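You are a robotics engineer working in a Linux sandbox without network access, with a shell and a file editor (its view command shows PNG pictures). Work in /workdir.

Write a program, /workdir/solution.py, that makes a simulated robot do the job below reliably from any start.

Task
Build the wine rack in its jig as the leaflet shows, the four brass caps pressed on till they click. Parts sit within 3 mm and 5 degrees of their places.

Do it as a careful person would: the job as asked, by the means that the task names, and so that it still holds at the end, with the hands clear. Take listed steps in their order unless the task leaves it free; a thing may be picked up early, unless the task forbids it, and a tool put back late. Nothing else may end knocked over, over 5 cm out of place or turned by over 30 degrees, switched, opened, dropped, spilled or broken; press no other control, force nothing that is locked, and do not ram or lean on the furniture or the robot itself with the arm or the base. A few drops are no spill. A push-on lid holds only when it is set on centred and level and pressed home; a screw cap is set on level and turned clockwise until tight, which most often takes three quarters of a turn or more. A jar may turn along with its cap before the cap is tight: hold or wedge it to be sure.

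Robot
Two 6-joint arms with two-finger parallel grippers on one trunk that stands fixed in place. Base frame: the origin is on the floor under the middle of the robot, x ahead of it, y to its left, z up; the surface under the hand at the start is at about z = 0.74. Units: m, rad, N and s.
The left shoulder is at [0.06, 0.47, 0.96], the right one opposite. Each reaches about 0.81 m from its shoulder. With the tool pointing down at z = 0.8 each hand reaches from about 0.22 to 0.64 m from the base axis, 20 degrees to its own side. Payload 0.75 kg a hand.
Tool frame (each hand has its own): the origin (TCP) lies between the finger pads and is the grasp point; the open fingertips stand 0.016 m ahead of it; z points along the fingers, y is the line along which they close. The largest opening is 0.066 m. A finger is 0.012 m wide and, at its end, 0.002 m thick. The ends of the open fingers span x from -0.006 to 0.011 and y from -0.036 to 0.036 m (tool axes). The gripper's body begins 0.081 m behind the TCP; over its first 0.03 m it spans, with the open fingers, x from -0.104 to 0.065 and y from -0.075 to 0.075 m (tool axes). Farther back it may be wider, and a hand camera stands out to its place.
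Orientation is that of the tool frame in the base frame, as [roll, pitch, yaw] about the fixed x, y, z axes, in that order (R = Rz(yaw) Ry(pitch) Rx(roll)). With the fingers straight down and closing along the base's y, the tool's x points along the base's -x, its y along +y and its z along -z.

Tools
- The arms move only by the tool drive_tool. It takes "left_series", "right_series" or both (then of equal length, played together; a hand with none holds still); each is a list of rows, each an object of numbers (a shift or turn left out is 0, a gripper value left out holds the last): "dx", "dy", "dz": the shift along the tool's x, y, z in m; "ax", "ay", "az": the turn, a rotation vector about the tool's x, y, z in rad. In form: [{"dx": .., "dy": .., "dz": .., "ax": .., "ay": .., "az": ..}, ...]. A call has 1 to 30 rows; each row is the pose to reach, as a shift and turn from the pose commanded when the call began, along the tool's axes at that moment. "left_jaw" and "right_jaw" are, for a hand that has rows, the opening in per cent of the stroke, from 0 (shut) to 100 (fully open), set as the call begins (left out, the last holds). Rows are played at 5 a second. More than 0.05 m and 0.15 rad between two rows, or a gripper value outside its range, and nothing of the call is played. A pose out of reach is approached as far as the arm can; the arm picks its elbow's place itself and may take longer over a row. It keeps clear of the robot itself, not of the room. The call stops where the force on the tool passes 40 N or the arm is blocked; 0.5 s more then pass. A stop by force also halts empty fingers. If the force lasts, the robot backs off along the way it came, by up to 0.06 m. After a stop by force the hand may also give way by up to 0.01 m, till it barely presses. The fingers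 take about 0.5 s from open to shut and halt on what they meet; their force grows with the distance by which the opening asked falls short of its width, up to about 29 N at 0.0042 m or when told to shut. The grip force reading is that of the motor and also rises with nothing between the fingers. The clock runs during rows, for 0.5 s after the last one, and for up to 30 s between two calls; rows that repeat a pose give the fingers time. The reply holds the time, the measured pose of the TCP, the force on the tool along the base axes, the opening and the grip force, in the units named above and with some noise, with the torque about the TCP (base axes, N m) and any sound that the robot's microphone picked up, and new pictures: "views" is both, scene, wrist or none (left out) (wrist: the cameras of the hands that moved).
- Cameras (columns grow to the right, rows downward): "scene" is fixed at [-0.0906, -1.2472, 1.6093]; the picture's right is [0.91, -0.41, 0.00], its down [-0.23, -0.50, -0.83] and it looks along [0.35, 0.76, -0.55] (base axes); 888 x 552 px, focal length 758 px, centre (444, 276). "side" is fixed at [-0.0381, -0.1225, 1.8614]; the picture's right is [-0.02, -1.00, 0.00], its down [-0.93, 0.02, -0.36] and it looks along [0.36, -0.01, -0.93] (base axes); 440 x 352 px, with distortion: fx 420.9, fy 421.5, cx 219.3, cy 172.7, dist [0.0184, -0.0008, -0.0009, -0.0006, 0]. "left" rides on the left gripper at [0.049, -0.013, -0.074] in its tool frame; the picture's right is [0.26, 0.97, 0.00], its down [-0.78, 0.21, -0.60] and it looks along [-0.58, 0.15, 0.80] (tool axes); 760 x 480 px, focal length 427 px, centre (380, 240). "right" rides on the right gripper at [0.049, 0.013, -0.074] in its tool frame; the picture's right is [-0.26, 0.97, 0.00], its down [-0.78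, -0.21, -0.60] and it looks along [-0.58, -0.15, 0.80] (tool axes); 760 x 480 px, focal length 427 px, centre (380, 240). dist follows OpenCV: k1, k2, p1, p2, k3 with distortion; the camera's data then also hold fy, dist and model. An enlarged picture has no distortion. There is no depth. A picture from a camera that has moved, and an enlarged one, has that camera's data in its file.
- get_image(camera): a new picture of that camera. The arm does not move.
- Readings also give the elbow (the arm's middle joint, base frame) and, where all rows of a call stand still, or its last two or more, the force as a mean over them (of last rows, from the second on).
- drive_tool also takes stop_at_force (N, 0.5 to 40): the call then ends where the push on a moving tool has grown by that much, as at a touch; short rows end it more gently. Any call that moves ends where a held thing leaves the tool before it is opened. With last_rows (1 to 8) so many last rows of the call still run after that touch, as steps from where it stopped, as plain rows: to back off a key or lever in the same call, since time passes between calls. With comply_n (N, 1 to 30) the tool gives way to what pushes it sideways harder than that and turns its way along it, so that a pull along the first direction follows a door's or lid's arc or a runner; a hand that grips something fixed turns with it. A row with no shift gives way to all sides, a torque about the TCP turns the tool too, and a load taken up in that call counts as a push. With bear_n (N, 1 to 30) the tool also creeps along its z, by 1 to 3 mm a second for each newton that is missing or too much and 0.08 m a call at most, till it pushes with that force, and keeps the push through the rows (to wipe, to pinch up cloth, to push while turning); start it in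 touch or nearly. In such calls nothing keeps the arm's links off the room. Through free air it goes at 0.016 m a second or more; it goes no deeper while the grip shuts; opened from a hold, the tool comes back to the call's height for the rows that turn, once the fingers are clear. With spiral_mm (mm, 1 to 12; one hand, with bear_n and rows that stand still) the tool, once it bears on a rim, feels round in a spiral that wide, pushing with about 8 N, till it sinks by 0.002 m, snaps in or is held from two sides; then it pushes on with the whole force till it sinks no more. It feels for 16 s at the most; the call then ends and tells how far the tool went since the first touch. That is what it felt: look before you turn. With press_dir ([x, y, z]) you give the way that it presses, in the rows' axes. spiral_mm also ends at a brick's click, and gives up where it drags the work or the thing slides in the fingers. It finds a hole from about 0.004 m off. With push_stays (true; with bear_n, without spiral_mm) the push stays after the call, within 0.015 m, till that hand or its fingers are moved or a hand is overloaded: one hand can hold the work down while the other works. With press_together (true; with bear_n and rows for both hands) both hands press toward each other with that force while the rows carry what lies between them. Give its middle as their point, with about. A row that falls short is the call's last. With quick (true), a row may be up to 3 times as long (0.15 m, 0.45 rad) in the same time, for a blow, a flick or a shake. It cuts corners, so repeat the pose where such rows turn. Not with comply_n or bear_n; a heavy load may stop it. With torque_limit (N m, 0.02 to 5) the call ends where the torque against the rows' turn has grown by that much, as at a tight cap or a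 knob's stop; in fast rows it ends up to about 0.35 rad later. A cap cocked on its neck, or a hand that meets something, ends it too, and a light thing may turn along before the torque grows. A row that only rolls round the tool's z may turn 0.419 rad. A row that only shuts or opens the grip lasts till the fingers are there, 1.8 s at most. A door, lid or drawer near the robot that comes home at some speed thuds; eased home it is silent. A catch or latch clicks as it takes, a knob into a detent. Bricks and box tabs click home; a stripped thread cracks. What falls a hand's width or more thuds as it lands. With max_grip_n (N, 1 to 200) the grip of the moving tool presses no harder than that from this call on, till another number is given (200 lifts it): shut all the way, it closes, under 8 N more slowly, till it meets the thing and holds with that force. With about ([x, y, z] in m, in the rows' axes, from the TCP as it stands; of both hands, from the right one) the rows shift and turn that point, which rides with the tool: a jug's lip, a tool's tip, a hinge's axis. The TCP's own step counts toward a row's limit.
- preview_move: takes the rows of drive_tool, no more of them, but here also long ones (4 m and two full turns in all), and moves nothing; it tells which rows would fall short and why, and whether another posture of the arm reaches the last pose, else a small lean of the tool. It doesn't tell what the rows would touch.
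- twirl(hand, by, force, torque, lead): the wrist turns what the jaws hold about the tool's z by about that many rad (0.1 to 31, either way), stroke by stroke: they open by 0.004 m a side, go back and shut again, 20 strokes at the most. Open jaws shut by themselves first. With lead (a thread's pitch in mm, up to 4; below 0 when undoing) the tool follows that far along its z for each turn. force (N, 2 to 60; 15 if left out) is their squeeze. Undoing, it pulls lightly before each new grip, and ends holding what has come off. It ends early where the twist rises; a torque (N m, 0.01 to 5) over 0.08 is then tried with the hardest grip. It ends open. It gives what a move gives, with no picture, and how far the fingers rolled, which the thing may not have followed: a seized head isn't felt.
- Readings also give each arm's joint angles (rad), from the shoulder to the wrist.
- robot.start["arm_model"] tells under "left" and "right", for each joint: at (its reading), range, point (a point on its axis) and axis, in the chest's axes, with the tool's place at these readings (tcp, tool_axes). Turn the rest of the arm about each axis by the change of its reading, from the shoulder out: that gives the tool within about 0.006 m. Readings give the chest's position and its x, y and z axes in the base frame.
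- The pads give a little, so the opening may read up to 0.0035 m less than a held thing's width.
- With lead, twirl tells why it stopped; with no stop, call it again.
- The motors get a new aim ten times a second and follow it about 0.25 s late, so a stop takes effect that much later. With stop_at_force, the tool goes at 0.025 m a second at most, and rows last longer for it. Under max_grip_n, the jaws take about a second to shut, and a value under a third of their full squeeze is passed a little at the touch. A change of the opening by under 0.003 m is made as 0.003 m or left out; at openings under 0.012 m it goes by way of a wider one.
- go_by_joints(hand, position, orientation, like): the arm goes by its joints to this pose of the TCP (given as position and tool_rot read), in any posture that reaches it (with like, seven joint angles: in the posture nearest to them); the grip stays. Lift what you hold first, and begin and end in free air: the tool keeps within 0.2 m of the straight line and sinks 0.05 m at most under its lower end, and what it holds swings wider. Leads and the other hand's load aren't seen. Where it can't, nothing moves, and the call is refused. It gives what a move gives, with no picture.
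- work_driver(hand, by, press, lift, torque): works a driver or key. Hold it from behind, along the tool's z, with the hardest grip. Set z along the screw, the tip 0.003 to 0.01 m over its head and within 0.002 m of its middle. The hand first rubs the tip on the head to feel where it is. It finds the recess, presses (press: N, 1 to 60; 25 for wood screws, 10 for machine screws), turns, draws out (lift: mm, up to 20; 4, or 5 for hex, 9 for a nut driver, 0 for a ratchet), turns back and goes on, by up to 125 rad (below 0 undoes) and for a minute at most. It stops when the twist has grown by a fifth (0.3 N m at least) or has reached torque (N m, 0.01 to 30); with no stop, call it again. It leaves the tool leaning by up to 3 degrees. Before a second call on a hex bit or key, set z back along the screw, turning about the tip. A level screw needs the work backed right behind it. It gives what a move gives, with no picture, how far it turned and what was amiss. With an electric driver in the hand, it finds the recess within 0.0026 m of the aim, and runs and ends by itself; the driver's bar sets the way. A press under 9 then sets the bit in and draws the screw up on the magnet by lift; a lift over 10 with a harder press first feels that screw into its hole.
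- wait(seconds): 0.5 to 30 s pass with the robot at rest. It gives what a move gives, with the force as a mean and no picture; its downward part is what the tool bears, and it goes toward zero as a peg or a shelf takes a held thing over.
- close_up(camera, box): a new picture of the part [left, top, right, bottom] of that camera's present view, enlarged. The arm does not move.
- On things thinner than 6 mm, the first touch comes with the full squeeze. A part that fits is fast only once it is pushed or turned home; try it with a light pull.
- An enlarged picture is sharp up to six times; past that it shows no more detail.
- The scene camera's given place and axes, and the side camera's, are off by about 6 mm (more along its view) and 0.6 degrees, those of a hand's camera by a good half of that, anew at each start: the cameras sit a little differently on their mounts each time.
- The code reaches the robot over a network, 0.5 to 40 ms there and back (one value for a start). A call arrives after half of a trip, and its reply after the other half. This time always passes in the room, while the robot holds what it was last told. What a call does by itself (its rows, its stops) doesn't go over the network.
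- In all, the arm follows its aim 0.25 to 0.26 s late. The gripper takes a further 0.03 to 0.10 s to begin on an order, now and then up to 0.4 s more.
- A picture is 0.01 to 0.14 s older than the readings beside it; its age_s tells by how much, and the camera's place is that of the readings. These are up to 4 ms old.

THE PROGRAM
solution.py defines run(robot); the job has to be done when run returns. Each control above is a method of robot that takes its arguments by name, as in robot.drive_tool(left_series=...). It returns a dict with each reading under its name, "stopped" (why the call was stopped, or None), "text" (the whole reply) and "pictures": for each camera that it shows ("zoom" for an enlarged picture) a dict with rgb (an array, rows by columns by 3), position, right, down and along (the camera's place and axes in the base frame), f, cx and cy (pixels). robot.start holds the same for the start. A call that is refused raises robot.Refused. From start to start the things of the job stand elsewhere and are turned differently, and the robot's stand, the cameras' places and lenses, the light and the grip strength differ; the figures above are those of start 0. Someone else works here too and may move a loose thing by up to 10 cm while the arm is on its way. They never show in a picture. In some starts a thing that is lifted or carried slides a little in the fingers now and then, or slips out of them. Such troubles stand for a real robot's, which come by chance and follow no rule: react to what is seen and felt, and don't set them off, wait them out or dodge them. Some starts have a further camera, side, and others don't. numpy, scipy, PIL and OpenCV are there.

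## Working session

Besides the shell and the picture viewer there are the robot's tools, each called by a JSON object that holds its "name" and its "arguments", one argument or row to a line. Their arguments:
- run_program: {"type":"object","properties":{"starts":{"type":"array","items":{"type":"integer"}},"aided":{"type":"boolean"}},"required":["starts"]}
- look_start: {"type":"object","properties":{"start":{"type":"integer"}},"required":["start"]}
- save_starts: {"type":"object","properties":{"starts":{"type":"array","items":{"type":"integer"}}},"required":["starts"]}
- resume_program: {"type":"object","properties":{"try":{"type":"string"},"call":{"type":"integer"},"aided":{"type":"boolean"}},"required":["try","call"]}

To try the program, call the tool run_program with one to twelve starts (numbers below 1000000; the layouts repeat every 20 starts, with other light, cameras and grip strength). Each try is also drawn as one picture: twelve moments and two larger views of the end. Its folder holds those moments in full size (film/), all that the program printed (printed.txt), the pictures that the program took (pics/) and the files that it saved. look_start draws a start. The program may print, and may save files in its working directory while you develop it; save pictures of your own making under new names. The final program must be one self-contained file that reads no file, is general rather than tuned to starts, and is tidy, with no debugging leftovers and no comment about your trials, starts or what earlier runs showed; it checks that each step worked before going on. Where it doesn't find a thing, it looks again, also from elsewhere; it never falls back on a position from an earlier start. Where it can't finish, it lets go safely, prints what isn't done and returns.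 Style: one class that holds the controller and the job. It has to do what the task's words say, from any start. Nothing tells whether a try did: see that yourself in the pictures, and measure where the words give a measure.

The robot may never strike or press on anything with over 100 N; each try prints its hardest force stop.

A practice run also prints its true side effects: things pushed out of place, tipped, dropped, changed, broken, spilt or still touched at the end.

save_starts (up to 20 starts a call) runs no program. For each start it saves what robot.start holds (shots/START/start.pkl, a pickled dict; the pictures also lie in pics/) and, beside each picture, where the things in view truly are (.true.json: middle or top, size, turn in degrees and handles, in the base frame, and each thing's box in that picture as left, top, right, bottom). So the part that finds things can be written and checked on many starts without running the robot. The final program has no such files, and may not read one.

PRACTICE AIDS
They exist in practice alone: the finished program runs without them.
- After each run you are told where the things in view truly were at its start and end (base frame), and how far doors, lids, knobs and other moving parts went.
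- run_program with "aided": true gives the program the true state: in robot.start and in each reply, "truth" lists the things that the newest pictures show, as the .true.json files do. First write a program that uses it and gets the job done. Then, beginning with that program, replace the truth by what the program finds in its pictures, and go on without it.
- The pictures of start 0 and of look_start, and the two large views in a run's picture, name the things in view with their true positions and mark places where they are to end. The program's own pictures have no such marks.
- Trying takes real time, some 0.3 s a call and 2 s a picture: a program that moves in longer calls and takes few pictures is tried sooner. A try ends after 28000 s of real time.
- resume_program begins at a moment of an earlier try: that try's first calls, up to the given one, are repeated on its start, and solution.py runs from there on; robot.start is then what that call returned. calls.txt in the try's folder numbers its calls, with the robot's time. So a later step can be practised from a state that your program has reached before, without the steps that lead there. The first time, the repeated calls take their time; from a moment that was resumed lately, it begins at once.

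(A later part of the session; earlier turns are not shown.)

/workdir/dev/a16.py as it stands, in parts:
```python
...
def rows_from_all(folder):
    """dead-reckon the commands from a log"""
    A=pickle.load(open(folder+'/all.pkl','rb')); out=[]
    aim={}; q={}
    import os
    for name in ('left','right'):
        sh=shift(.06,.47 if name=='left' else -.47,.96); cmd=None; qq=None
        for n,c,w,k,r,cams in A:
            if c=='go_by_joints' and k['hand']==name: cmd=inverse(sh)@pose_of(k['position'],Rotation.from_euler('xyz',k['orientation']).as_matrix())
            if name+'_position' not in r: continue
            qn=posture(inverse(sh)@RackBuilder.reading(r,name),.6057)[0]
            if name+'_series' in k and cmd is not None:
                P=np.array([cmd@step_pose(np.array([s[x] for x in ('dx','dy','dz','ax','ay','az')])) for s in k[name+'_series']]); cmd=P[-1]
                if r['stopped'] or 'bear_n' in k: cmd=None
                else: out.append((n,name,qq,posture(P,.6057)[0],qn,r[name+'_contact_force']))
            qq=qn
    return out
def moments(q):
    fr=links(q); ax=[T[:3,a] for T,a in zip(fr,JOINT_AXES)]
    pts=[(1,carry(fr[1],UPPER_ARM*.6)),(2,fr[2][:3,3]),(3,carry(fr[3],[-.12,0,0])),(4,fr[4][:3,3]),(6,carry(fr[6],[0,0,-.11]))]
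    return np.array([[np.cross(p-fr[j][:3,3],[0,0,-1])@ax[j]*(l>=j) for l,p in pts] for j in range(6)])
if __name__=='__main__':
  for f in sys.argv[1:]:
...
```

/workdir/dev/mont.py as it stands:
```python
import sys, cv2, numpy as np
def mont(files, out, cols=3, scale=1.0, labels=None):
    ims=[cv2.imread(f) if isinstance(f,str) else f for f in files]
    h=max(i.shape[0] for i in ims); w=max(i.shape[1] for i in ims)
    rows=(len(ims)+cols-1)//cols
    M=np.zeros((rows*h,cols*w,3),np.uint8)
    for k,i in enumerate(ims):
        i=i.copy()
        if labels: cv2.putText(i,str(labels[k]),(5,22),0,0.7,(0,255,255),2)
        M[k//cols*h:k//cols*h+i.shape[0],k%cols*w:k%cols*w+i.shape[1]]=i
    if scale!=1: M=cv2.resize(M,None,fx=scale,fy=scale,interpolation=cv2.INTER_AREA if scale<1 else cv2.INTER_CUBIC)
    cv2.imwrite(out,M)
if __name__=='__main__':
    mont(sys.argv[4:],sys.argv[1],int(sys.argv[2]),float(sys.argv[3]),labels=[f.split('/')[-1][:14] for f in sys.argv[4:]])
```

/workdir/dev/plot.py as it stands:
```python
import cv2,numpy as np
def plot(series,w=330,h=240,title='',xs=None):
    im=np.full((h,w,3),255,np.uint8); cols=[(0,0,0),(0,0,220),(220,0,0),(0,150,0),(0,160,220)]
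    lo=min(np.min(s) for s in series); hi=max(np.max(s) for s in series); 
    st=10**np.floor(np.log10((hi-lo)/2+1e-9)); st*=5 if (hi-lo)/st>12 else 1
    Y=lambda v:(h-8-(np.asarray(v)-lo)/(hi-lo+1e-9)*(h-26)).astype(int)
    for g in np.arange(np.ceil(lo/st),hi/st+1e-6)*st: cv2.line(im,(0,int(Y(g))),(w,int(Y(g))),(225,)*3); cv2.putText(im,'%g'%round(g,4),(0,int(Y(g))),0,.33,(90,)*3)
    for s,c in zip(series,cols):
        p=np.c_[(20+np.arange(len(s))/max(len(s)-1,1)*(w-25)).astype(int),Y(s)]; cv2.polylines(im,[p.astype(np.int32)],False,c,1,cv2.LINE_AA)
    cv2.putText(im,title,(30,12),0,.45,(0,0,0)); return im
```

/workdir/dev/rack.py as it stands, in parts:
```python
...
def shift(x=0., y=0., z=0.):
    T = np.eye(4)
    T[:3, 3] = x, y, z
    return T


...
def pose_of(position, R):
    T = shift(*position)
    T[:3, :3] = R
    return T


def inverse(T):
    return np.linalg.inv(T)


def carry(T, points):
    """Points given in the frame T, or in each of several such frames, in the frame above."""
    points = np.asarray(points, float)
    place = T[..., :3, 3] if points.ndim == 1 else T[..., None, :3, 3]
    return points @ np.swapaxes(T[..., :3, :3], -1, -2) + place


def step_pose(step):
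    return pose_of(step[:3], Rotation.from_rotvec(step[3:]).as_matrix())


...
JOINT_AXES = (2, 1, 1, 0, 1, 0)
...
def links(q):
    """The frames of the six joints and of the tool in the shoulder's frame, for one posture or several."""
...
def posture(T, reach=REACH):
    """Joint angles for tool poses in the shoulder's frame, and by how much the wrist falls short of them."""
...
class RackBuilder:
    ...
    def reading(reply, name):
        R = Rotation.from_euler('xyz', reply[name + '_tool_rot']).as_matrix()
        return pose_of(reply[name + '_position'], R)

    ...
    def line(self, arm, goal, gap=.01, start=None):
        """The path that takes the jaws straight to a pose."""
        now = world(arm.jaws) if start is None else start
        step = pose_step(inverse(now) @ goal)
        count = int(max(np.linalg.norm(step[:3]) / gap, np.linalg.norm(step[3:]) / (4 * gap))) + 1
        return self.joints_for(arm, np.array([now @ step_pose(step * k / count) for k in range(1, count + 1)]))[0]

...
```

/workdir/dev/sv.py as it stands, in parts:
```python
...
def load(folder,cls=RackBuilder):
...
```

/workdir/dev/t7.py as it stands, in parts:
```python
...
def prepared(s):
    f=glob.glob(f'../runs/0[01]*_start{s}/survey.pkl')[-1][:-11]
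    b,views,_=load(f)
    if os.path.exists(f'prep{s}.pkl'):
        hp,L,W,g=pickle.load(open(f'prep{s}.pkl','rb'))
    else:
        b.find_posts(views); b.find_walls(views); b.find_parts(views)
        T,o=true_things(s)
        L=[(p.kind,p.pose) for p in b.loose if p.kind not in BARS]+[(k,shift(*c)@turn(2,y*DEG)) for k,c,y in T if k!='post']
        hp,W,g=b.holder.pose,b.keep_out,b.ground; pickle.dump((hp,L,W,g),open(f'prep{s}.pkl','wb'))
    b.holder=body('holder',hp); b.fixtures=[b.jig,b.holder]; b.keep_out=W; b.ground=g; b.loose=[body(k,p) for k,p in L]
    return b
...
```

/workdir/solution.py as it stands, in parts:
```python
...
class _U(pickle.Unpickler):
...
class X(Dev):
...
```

```bash
cd /workdir/dev; cat > a17.py <<'EOF'
import pickle,sys,glob
sys.path.insert(0,'..')
import solution as S
from rack import *
from a16 import moments
from plot import plot
from mont import mont
np.set_printoptions(suppress=True,linewidth=200)
def rows(folder,state=None):
    A=pickle.load(open(folder+'/all.pkl','rb')); out=[]
    st=S._U(open(state,'rb')).load()[0] if state else None
    for i,name in enumerate(('left','right')):
        sh=shift(.06,.47 if name=='left' else -.47,.96); cmd=links(st['arms'][i].aim)[6] if st else None; qq=st['arms'][i].q if st else None
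        for n,c,w,k,r,cams in A:
            if c=='go_by_joints' and k['hand']==name: cmd=inverse(sh)@pose_of(k['position'],Rotation.from_euler('xyz',k['orientation']).as_matrix())
            if name+'_position' not in r: continue
            qn=posture(inverse(sh)@RackBuilder.reading(r,name),.6057)[0]
            if name+'_series' in k and cmd is not None:
                P=np.array([cmd@step_pose(np.array([s[x] for x in ('dx','dy','dz','ax','ay','az')])) for s in k[name+'_series']]); cmd=P[-1]
                if r['stopped'] or 'bear_n' in k: cmd=None
                elif len(P)>2: out.append((n,name,qq,posture(P,.6057)[0],qn,r[name+'_contact_force']))
            qq=qn
    return out
if __name__=='__main__':
  R='../runs/'
  sets={'2':rows(R+'013_start2',R+'012_start2/state330.pkl')+rows(R+'015_start2',R+'014_start2/state363.pkl'),'1':rows(R+'017_start1'),'3':rows(R+'017_start3')}
  ims=[]
  for j in range(6):
    im=np.full((400,500,3),255,np.uint8); D=[]
    for s,col in zip(sets,((0,0,0),(0,0,255),(255,0,0))):
      for n,name,q0,aims,q1,f in sets[s]:
        if np.abs(aims[-2]-aims[-3]).max()>1e-4: continue
        sg=np.sign(aims[-2,j]-aims[-1,j])
        if abs(aims[-2,j]-aims[-1,j])<1e-3 or (q1[j]-q0[j])*sg<.004 or q1[2]<.6: continue
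        m=moments(q1)[j]@[1,.5,.5,.3,1.]; y=(aims[-2,j]-q1[j])*1e3; D.append((m,sg,y,name=='left',int(s)))
    D=np.array(D); X=np.c_[np.ones(len(D)),D[:,0],D[:,1],D[:,1]*abs(D[:,0])]; w=np.ones(len(D))
    for it in range(10):
        c=np.linalg.lstsq(X*w[:,None],D[:,2]*w,rcond=1e-6)[0]; e=D[:,2]-X@c; w=1/np.sqrt(1+(e/3)**2)
    print(j,len(D),c.round(1),'mad',(1.48*np.median(abs(e))).round(1),'per arm',{(int(s),int(a)):[float(np.median(e[(D[:,3]==a)&(D[:,4]==s)&(D[:,1]==g)]).round(1)) for g in(-1,1)] for s in(1,2,3) for a in(0,1) if ((D[:,3]==a)&(D[:,4]==s)).sum()>12})
    lo,hi=D[:,0].min(),D[:,0].max()+1e-6
    for m,sg,y,a,s in D: cv2.circle(im,(int(10+(m-lo)/(hi-lo)*480) if j else int(np.random.rand()*480),int(150-y*4)),2 if a else 3,(0,0,255) if sg>0 else (255,0,0),-1 if a else 1)
    cv2.line(im,(0,150),(500,150),(0,0,0)); cv2.line(im,(0,190),(500,190),(200,200,200)); cv2.putText(im,'%d %.2f %.2f'%(j,lo,hi),(5,15),0,.5,(0,0,0)); ims.append(im)
  cv2.imwrite('m1.png',np.vstack([np.hstack(ims[:3]),np.hstack(ims[3:])]))
EOF
python3 a17.py 2>&1 | grep -v Warn | tail -12
```

```text
0 91 [0.1 0.  2.2 0. ] mad 1.6 per arm {(1, 0): [0.6, 0.6], (2, 0): [-0.2, -0.8], (2, 1): [0.9, 0.2], (3, 0): [-3.1, 0.7]}
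1 191 [ -4.6 -18.3  10.1  11.2] mad 3.3 per arm {(1, 0): [-2.7, -0.7], (2, 0): [-2.4, -1.3], (2, 1): [0.7, 0.9], (3, 0): [-3.5, 0.2]}
2 204 [-5.  -6.2  7.7  0.1] mad 4.8 per arm {(1, 0): [-0.5, 1.8], (2, 0): [2.3, 2.8], (2, 1): [-0.7, -2.1], (3, 0): [-0.2, 3.5]}
3 184 [ -0.9 -82.8   3.1  -1.5] mad 3.1 per arm {(1, 0): [0.9, -1.2], (2, 0): [0.2, 0.5], (2, 1): [-0.3, 0.1], (3, 0): [-1.1, 0.1]}
4 194 [  0.2 -52.7   3.3 -21.3] mad 4.3 per arm {(1, 0): [-0.4, -1.8], (2, 0): [-2.6, -0.9], (2, 1): [2.6, 0.9], (3, 0): [-1.9, -0.5]}
5 170 [0.4 0.  3.6 0. ] mad 3.8 per arm {(1, 0): [-0.6, 2.2], (2, 0): [-0.8, 0.4], (2, 1): [2.4, 0.0], (3, 0): [-1.2, -0.5]}
```

View /workdir/dev/m1.png

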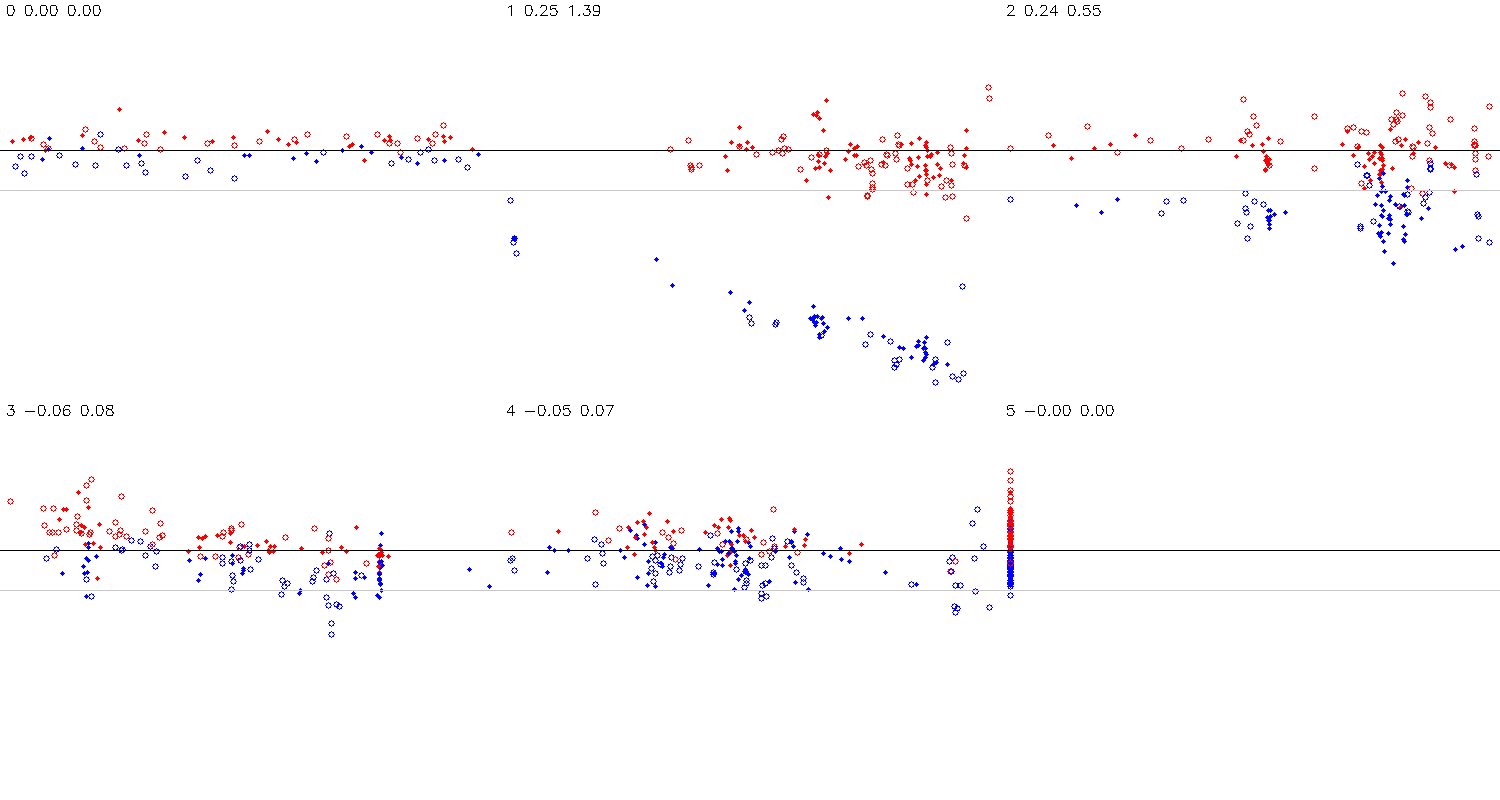

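```bash
cd /workdir/dev; cat > a18.py <<'EOF'
from a17 import *
def levers(q,p):
    fr=links(q)[:6]; return np.array([np.cross(T[:3,a],p-T[:3,3]) for T,a in zip(fr,JOINT_AXES)])
C=np.array([[.1,0,2.2,0],[-4.6,-18.3,10.1,11.2],[-5,-6.2,7.7,0],[-.9,-83,3.1,0],[.2,-53,3.3,0],[.4,0,3.6,0]])
for f,lo,hi in (('017_start1',53,63),('017_start3',52,62)):
    A={a[0]:a for a in pickle.load(open('../runs/'+f+'/all.pkl','rb'))}
    for n,name,q0,aims,q1,F in rows('../runs/'+f):
        if lo<=n<=hi:
            m=moments(q1)@[1,.5,.5,.3,1.]; mid=C[:,0]+C[:,1]*m; half=C[:,2]+C[:,3]*abs(m)
            L=levers(q1,carry(links(q1)[6],[0,0,.011]))
            if n==hi: print('levers z',L[:,2].round(3),'half',half.round(0),'q',q1.round(2))
            print(n,((aims[-2]-q1)*1e3-mid).round(0),((aims[-1]-q1)*1e3-mid).round(0),F,A[n][4][name+'_wrist_torque'])
    for n in range(92,101):
        a=A[n]
        if 'bear_n' in a[3]: q=posture(inverse(shift(.06,-.47,.96))@RackBuilder.reading(a[4],'right'),.6057)[0]; print(n,q.round(3),a[4]['right_contact_force'],levers(q,carry(links(q)[6],[0,0,.011]))[:,2].round(3))
EOF
python3 a18.py
```

```text
53 [ -2.  19.  30.  11. -16. -10.] [  1.   7.  19.   4. -12.  -2.] [-20.6, -18.4, 0.0] [0.17, -0.25, 0.02]
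54 [ -0.  24.  20.  -8. -10.  -4.] [-0. 13.  9. -1. -5.  5.] [-21.1, -18.9, -0.3] [0.18, -0.31, 0.03]
55 [ -2.  36. -15.   3.  15.  -3.] [  1.  24. -25.  10.  20. -12.] [-18.4, -17.3, -0.6] [0.15, -0.32, 0.05]
56 [ 2. 24. -6.  5.  4. -3.] [ 2. 12.  5. -2.  8.  6.] [18.5, 15.8, 6.1] [-0.13, 0.29, -0.01]
57 [  0.  24.  18.  -3. -10.   7.] [ 0. 12. 17.  4. -6. -2.] [-20.2, -18.8, 1.4] [0.16, -0.27, 0.04]
58 [ 2. 25. 32. -8. -2.  5.] [ 2. 14. 21. -1.  3. 14.] [10.7, 10.3, 7.7] [-0.31, 0.18, -0.04]
59 [  2.  34.  28. -11.  -3.  14.] [ 2. 23. 18. -4.  2.  5.] [-18.9, -16.3, 4.3] [0.16, -0.32, 0.05]
60 [ 2. 49. 11.  2.  8.  5.] [-0. 37. -0.  9. 13. -4.] [-16.6, -15.4, 5.9] [0.18, -0.24, 0.06]
61 [-2. 45.  7.  9. 14. -3.] [ 1. 33. 18.  2. 18.  6.] [-3.0, -2.7, 8.6] [0.29, -0.35, 0.08]
62 [ 2. 59. 15.  1. 22.  7.] [ 2. 47.  4.  9. 18. -2.] [16.3, 14.6, 12.3] [-0.2, 0.22, -0.09]
levers z [ 0.    -0.763 -0.466 -0.029 -0.162 -0.   ] half [ 2. 26.  8.  3.  3.  4.] q [ 0.71  1.14  0.46 -0.23  0.64  0.17]
63 [ 5. 66. -3. 20. 26.  2.] [ 2. 54.  8. 13. 22. -7.] [10.8, 9.3, 14.3] [0.11, 0.01, 0.0]
94 [ 0.644  0.924  0.818 -0.133  0.567  0.055] [-3.6, -0.9, 7.8] [ 0.    -0.727 -0.452 -0.015 -0.155  0.   ]
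95 [ 0.639  0.929  0.828 -0.136  0.52   0.055] [7.5, 5.9, 14.4] [ 0.    -0.732 -0.456 -0.014 -0.159  0.   ]
96 [ 0.638  0.936  0.837 -0.141  0.477  0.061] [1.0, 0.7, 18.1] [ 0.    -0.735 -0.458 -0.013 -0.162  0.   ]
97 [ 0.635  0.949  0.855 -0.149  0.413  0.073] [-1.2, -0.3, 24.8] [ 0.    -0.739 -0.461 -0.012 -0.166  0.   ]
98 [ 0.63   0.969  0.873 -0.166  0.337  0.088] [-4.1, -2.5, 31.3] [ 0.    -0.743 -0.463 -0.011 -0.171  0.   ]
52 [  2. -21.   5.  -7.  -6.   3.] [-1.  0.  5. -1.  0.  3.] [-9.8, -8.2, -2.0] [0.03, -0.19, -0.01]
53 [ -1.  19.  37.  -9. -19.   3.] [ -4.  -3.  19.  -3. -13.  -1.] [-5.3, -3.9, -0.2] [-0.12, 0.04, -0.01]
54 [-6. -1. 22.  8. -2. -7.] [ -3.  -1.   5.  14.   5. -11.] [22.2, 19.4, 3.5] [-0.17, 0.29, -0.05]
55 [-4. 22. 21.  6.  6. -5.] [-1.  0.  4. -0. 12. -1.] [16.6, 14.6, 1.1] [0.05, -0.18, -0.01]
56 [-1. 28. 18.  4. 23. -1.] [-1.  6.  1. 10. 17. -5.] [3.4, 1.6, 2.3] [0.14, -0.18, 0.05]
57 [  1.  35.  20.  13.  10. -15.] [ -2.  14.   2.   7.   3. -11.] [-26.9, -23.6, -0.3] [0.3, -0.19, 0.09]
58 [ -2.  45.   7.  19.  10. -19.] [ -2.  23. -11.  13.  16. -15.] [-4.6, -5.7, 3.8] [0.03, 0.07, -0.03]
59 [ -1.  46. -15.   0.  15.   5.] [-1. 24.  3. -5.  9.  9.] [-6.5, -4.7, 3.9] [0.05, -0.19, 0.03]
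60 [-0. 43. 39. -3. -7.  6.] [-0. 21. 21.  3. -0.  1.] [-12.5, -12.0, 5.9] [0.08, -0.06, 0.02]
61 [ 4. 56. 19.  2. 14.  7.] [ 1. 34.  2.  8. 20.  2.] [-7.3, -6.3, 6.8] [0.18, -0.43, 0.05]
levers z [ 0.    -0.761 -0.468 -0.022 -0.166  0.   ] half [ 2. 26.  8.  3.  3.  4.] q [ 0.7   1.08  0.6  -0.21  0.53  0.28]
62 [ 4. 47. 19. 11. 15.  7.] [ 0. 25. 37.  5.  9.  3.] [22.1, 20.0, 12.2] [-0.15, 0.32, -0.07]
96 [ 0.63   0.925  0.828 -0.093  0.537  0.145] [5.2, 3.7, 9.0] [ 0.    -0.729 -0.454 -0.01  -0.158  0.   ]
97 [ 0.63   0.929  0.844 -0.1    0.484  0.153] [9.7, 6.7, 14.5] [ 0.    -0.733 -0.457 -0.01  -0.162  0.   ]
98 [ 0.63   0.948  0.855 -0.113  0.438  0.167] [10.8, 7.6, 17.0] [ 0.    -0.736 -0.458 -0.01  -0.164 -0.   ]
99 [ 0.631  0.963  0.87  -0.134  0.366  0.189] [9.0, 5.7, 24.7] [ 0.    -0.741 -0.461 -0.01  -0.169  0.   ]
100 [ 0.631  0.984  0.879 -0.167  0.292  0.214] [5.6, 3.5, 32.3] [ 0.    -0.746 -0.464 -0.01  -0.173 -0.   ]
```

```bash
cd /workdir/dev; ls; wc -l src/*; cat src/a_geometry.py src/b_shapes.py
```

```text
__pycache__
a1.py
a10.py
a11.py
a12.py
a13.py
a14.py
a15.py
a16.py
a17.py
a18.py
a2.py
a3.py
a4.py
a5.py
a6.py
a7.out
a7.py
a8.py
a9.py
dims.py
ed.py
geo.py
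kin.py
lg.py
lg.sh
loc0.pkl
loc20.pkl
loose0.pkl
loose1.pkl
loose10.pkl
loose2.pkl
loose3.pkl
loose4.pkl
loose5.pkl
loose6.pkl
loose7.pkl
loose8.pkl
loose9.pkl
m1.png
m2.png
m3.png
mk.sh
mont.py
mounts.pkl
o1
o2
om.py
p.out
plot.py
prep0.pkl
prep1.pkl
prep10.pkl
prep2.pkl
prep3.pkl
prep4.pkl
prep5.pkl
prep6.pkl
prep7.pkl
prep8.pkl
prep9.pkl
rack.py
res.sh
s0.pkl
s1.pkl
src
sv.py
t1.py
t2.py
t3.py
t4.py
t5.py
t6.py
t7.py
t8.py
tr.py
u.py
use.sh
v1.py
v2.py
w_dev.py
w_id.py
w_survey.py
w_x.py
   93 src/a_geometry.py
  195 src/b_shapes.py
  307 src/c_vision.py
   66 src/d_arms.py
   64 src/d_job.py
  331 src/e_control.py
  107 src/f_survey.py
  127 src/g_plan.py
  193 src/h_work.py
    3 src/z_end.py
 1486 total
"""Builds the wine rack in its jig.

Every part has a solid model. Pictures are matched against the edges of these models, which gives the
poses of the parts and of the hands, and so teaches the program how far each arm is from where it reads.
One hand carries a part while the other hand's camera watches it go into its seat.

Poses are 4 x 4 matrices. The world's origin is the middle of the top of the jig's board, x away from
the robot and z up.
"""
from dataclasses import make_dataclass
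from types import SimpleNamespace as Record

import cv2
import numpy as np
from scipy.linalg import block_diag
from scipy.optimize import linear_sum_assignment
from scipy.spatial import ConvexHull
from scipy.spatial.transform import Rotation

MM, DEG = 1e-3, np.pi / 180


# ---------------------------------------------------------------- poses

# A pose within its parent, with the covariance of a small step from it and, for a body, its shape.
Frame = make_dataclass('Frame', ['pose', ('cov', object, None), ('shape', object, None),
                                 ('parent', object, None), ('kind', str, '')], eq=False, repr=False)


def unit(v):
    v = np.asarray(v, float)
    return v / np.maximum(np.linalg.norm(v, axis=-1, keepdims=True), 1e-12)


def shift(x=0., y=0., z=0.):
    T = np.eye(4)
    T[:3, 3] = x, y, z
    return T


def turn(axis, angle):
    """The pose, or poses, turned about one of the three axes."""
    T = np.tile(np.eye(4), np.shape(angle) + (1, 1))
    i, j = (axis + 1) % 3, (axis + 2) % 3
    T[..., i, i] = T[..., j, j] = np.cos(angle)
    T[..., j, i], T[..., i, j] = np.sin(angle), -np.sin(angle)
    return T


def pose_of(position, R):
    T = shift(*position)
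    T[:3, :3] = R
    return T


def inverse(T):
    return np.linalg.inv(T)


def carry(T, points):
    """Points given in the frame T, or in each of several such frames, in the frame above."""
    points = np.asarray(points, float)
    place = T[..., :3, 3] if points.ndim == 1 else T[..., None, :3, 3]
    return points @ np.swapaxes(T[..., :3, :3], -1, -2) + place


def step_pose(step):
    return pose_of(step[:3], Rotation.from_rotvec(step[3:]).as_matrix())


def pose_step(T):
    return np.r_[T[:3, 3], Rotation.from_matrix(T[:3, :3]).as_rotvec()]


def spread(mm, degrees):
    """Covariance of a pose from the deviations of its shifts and turns."""
    return np.diag(np.r_[np.ones(3) * mm * MM, np.ones(3) * degrees * DEG] ** 2)


def lying(T, mm, degrees):
    """Covariance of a pose that is free on the table's plane only."""
    axes = np.kron(np.eye(2), T[:3, :3])
    return axes.T @ spread((mm, mm, .1), (.05, .05, degrees)) @ axes


def world(frame):
    return frame.pose if frame.parent is None else world(frame.parent) @ frame.pose


def chain(frame):
    return [] if frame is None else [frame] + chain(frame.parent)


# ---------------------------------------------------------------- solid models (sizes in mm)

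TABLE, PLY, OAK, DARK, STOP, BRASS, ROBOT, BEECH, CARD = range(9)
PITCH, BAR_LENGTH, BAR_WIDTH, BAR_HEIGHT, NOTCH = 104, 252, 19.8, 18, 20.8
POST_RADIUS, POST_LENGTH, TENON_RADIUS, LOWER_TENON, UPPER_TENON = 9.95, 105, 4, 17, 26
CAP_RADIUS, CAP_HEIGHT = 11, 14
BOARD, HOLDER, HOLDER_HOLES = (270, 280, 8), (36, 200, 22), (-75, -25, 25, 75)
TABLE_Z = -BOARD[2] * MM


def box(lo, hi):
    return np.array([[x, y, z] for x in (lo[0], hi[0]) for y in (lo[1], hi[1]) for z in (lo[2], hi[2])], float)


def skin(corners, gap):
    """Points about gap apart over the faces of a six-sided block whose corners are ordered as by box."""
    corners = np.reshape(corners, (2, 2, 2, 3))
    lengths = [np.linalg.norm(np.diff(corners, axis=k), axis=-1).max() for k in range(3)]
    shares = [np.linspace(0, 1, int(length / gap) + 2) for length in lengths]
    points = np.einsum('ai,bj,ck,ijkn->abcn', *[np.c_[1 - s, s] for s in shares], corners)
    outside = np.ones(points.shape[:3], bool)
    outside[1:-1, 1:-1, 1:-1] = False
    return points[outside]


def oblong(x, y, hx, hy, z):
    return np.array([[x - hx, y - hy, z], [x + hx, y - hy, z], [x + hx, y + hy, z], [x - hx, y + hy, z]], float)


def ring(radius, z, x=0, y=0, n=24):
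    angle = np.arange(n) * 2 * np.pi / n
    return np.c_[x + radius * np.cos(angle), y + radius * np.sin(angle), np.full(n, z)]


def planes_of(points):
    planes = ConvexHull(points).equations
    return planes[np.unique(planes.round(6), axis=0, return_index=True)[1]]


def block_edges(loops):
    """Edges of a convex block given as loops from the bottom up; each is two ends and its faces' normals."""
    stack = [(loops[0] + loops[0].mean(0)) / 2, *loops, (loops[-1] + loops[-1].mean(0)) / 2]
    edges = []
    for below, loop, above in zip(stack, stack[1:], stack[2:]):
        onward = np.roll(loop, -1, 0)
        lower, upper = unit(np.cross(onward - loop, loop - below)), unit(np.cross(onward - loop, above - loop))
        edges.append(np.stack([loop, onward, lower, upper], 1))
        if len(loop) == 4 and above is not stack[-1]:
            edges.append(np.stack([loop, above, upper, np.roll(upper, 1, 0)], 1))
    return edges


def hole_edges(radius, z, x, y, up):
    rim = ring(radius, z, x, y)
    onward = np.roll(rim, -1, 0)
    return np.stack([rim, onward, np.tile([0., 0, up], (len(rim), 1)), unit([x, y, z] - (rim + onward) / 2)], 1)


def make_shape(pieces, edges=(), cones=(), marks=((0, 0, 0),), notches=()):
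    """A shape in metres from convex pieces (material, corners), sharp edges and round walls (r, z, r, z).

    Its marks are the points at which it meets other parts.
    """
    pieces = [(material, corners * MM) for material, corners in pieces]
    edges = np.concatenate([np.zeros((0, 4, 3)), *edges]) * [[MM], [MM], [1], [1]]
    run = edges[:, 1] - edges[:, 0]
    count = np.maximum(np.round(np.linalg.norm(run, axis=1) / MM), 1).astype(int)
    edge = np.repeat(np.arange(len(edges)), count)
    share = (np.arange(len(edge)) - (np.cumsum(count) - count)[edge] + .5) / count[edge]
    corners = np.concatenate([corners for _, corners in pieces])
    lo, hi = corners.min(0), corners.max(0)
    return Record(pieces=[(material, planes_of(corners)) for material, corners in pieces], material=pieces[0][0],
                  boxes=[(corners.min(0), corners.max(0)) for _, corners in pieces],
                  lo=lo, hi=hi, bounds=planes_of(box(lo, hi)), edges=edges, edge=edge,
                  points=edges[edge, 0] + share[:, None] * run[edge], along=unit(run[edge]),
                  filling=skin(box(lo + (hi - lo) / 8, hi - (hi - lo) / 8), min(hi - lo) / 3 + 2 * MM),
                  cones=np.array(cones) * MM, marks=np.array(marks) * MM, notches=notches)


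def blocks_shape(*blocks):
    return make_shape([(ROBOT, box(lo, hi)) for lo, hi in blocks])


def jig_shape():
    loops = [oblong(0, 0, BOARD[0] / 2, BOARD[1] / 2, z) for z in (-BOARD[2], 0)]
    pieces, edges = [(PLY, np.concatenate(loops))], block_edges(loops)
    for sx, sy in ((1, 1), (1, -1), (-1, 1), (-1, -1)):
        edges.append(hole_edges(3.5, 0, sx * 52, sy * 52, 1))
        for x, y, hx, hy in ((PITCH - 15.25, 76, 4.7, 10), (PITCH + 15.25, 76, 4.7, 10), (PITCH, 133, 12, 6.4)):
            loops = [oblong(sx * x, sy * y, hx - cut, hy - cut, z) for cut, z in ((0, 0), (0, 4), (2, 6))]
            pieces.append((STOP, np.concatenate(loops)))
            edges += block_edges(loops)
    return make_shape(pieces, edges)


def holder_shape():
    loops = [oblong(0, 0, HOLDER[0] / 2, HOLDER[1] / 2, z) for z in (-HOLDER[2], 0)]
    return make_shape([(PLY, np.concatenate(loops))], block_edges(loops))


def bar_shape(material, notches, holes):
    """A bar along x about its middle; notches are 1 for up and -1 for down."""
    end, side, top, half, bevel = BAR_LENGTH / 2, BAR_WIDTH / 2, BAR_HEIGHT / 2, NOTCH / 2, 1
    places = (-PITCH, 0, PITCH)
    profile = []
    for up in (-1, 1):
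        wall = ((half + bevel, top), (half, top - bevel), (half, 0))
        cuts = [(x + s * u, up * z) for x, notch in zip(places, notches) if notch == up
                for s in (-1, 1) for u, z in wall[::-s]]
        profile += [(-end, up * top), *cuts, (end, up * top)][::-up]
    near, far = [np.array([[x, y, z] for x, z in profile], float) for y in (-side, side)]
    run = unit(np.roll(near, -1, 0) - near)
    face = np.c_[run[:, 2], run[:, 1], -run[:, 0]]
    edges = [np.stack([p, np.roll(p, -1, 0), face, np.tile([0., y, 0], (len(p), 1))], 1)
             for p, y in ((near, -1), (far, 1))]
    edges.append(np.stack([near, far, face, np.roll(face, 1, 0)], 1))
    if holes:
        edges += [hole_edges(4.55, 0 if notches[0] == up else up * top, x, 0, up)
                  for x in (-PITCH, PITCH) for up in (-1, 1)]
    limits = [-end, *[x + s * half for x in places for s in (-1, 1)], end]
    pieces = [(material, box((a, -side, -top), (b, side, top))) for a, b in zip(limits[::2], limits[1::2])]
    pieces += [(material, box((x - half, -side, -notch * top), (x + half, side, 0)))
               for x, notch in zip(places, notches)]
    return make_shape(pieces, edges, marks=[(x, 0, 0) for x in places], notches=notches)


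def turned_shape(sections, marks):
    pieces, edges, cones = [], [], []
    for material, profile in sections:
        pieces.append((material, np.concatenate([ring(r, z, n=16) for r, z in profile])))
        edges += block_edges([ring(r, z) for r, z in profile])
        cones += [a + b for a, b in zip(profile, profile[1:])]
    return make_shape(pieces, edges, cones, marks)


def post_shape():
    """A post along z about its lower shoulder."""
    R, r, low, high = POST_RADIUS, TENON_RADIUS, -LOWER_TENON, POST_LENGTH + UPPER_TENON
    return turned_shape([(OAK, [(R - 1, 0), (R, 1), (R, POST_LENGTH - 1), (R - 1, POST_LENGTH)]),
                         (BEECH, [(r - 1.2, low), (r, low + 1.2), (r, 0)]),
                         (BEECH, [(r, POST_LENGTH), (r, high - 1.2), (r - 1.2, high)])],
                        [(0, 0, -10), (0, 0, high - 10)])


def cap_shape():
    """A cap along z about the middle of its open end."""
    profile = [(CAP_RADIUS, 0), (CAP_RADIUS, CAP_HEIGHT - 3), (CAP_RADIUS - 1.7, CAP_HEIGHT)]
    return turned_shape([(BRASS, profile)], [(0, 0, 0)])


def finger_shape(side):
    """A finger in the tool's axes, its pad on the plane y = 0."""
    loops = [oblong(x, side * thick / 2, half, thick / 2, z)
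             for x, half, thick, z in ((6.3, 15.1, 17.9, -34), (4.75, 5.05, 1.3, 16))]
    knuckle = [[x, side * y, z] for y in (0, 26)
               for x, z in ((21, -36), (29, -47), (31.5, -55), (29, -62), (20, -70), (-22, -70), (-22, -60), (-9, -36))]
    return make_shape([(ROBOT, np.concatenate(loops)), (ROBOT, np.array(knuckle))], block_edges(loops)[1:])


SHAPES = dict(jig=jig_shape(), holder=holder_shape(), post=post_shape(), cap=cap_shape(),
              rail=bar_shape(OAK, (1, 1, 1), True), cross=bar_shape(OAK, (-1, 1, -1), True),
              middle=bar_shape(DARK, (-1, 1, -1), False), key=bar_shape(DARK, (-1, -1, -1), False))
BARS = ('rail', 'cross', 'middle', 'key')
PALM = (((-27, -75, -110), (27, 75, -79)), ((-30, -30, -200), (30, 30, -110)),
        ((-106, -24, -138), (-30, 24, -78)), ((27, -26, -98), (65, 26, -66)))


def body(kind, pose, cov=None, parent=None):
    return Frame(pose, cov, SHAPES[kind], parent, kind)


def box_distance(points, lo, hi):
    x, y, z = [np.abs(points[..., k] - (lo[k] + hi[k]) / 2) - (hi[k] - lo[k]) / 2 for k in range(3)]
    outside = np.sqrt(np.maximum(x, 0) ** 2 + np.maximum(y, 0) ** 2 + np.maximum(z, 0) ** 2)
    return outside + np.minimum(np.maximum(np.maximum(x, y), z), 0)


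def clearance(points, radii, obstacles, enough=.02):
    """For each set of balls, the least distance from them to the obstacles, up to enough."""
    least = np.full(len(points), enough)
    for first in range(0, len(radii), 64):
        group, reach = points[:, first:first + 64], radii[first:first + 64]
        middle = group.mean(1)
        size = (np.linalg.norm(group - middle[:, None], axis=2) + reach).max(1)
        for obstacle in obstacles:
            back, shape = inverse(world(obstacle)), obstacle.shape
            near = np.flatnonzero((box_distance(carry(back, middle), shape.lo, shape.hi) < size + least) & (least > -.01))
            if len(near):
                local = carry(back, group[near])
                i, j = np.nonzero(box_distance(local, shape.lo, shape.hi) < reach + least[near, None])
                distance = np.min([box_distance(local[i, j], *limits) for limits in shape.boxes], 0) - reach[j]
                np.minimum.at(least, near[i], distance)
    return least
```

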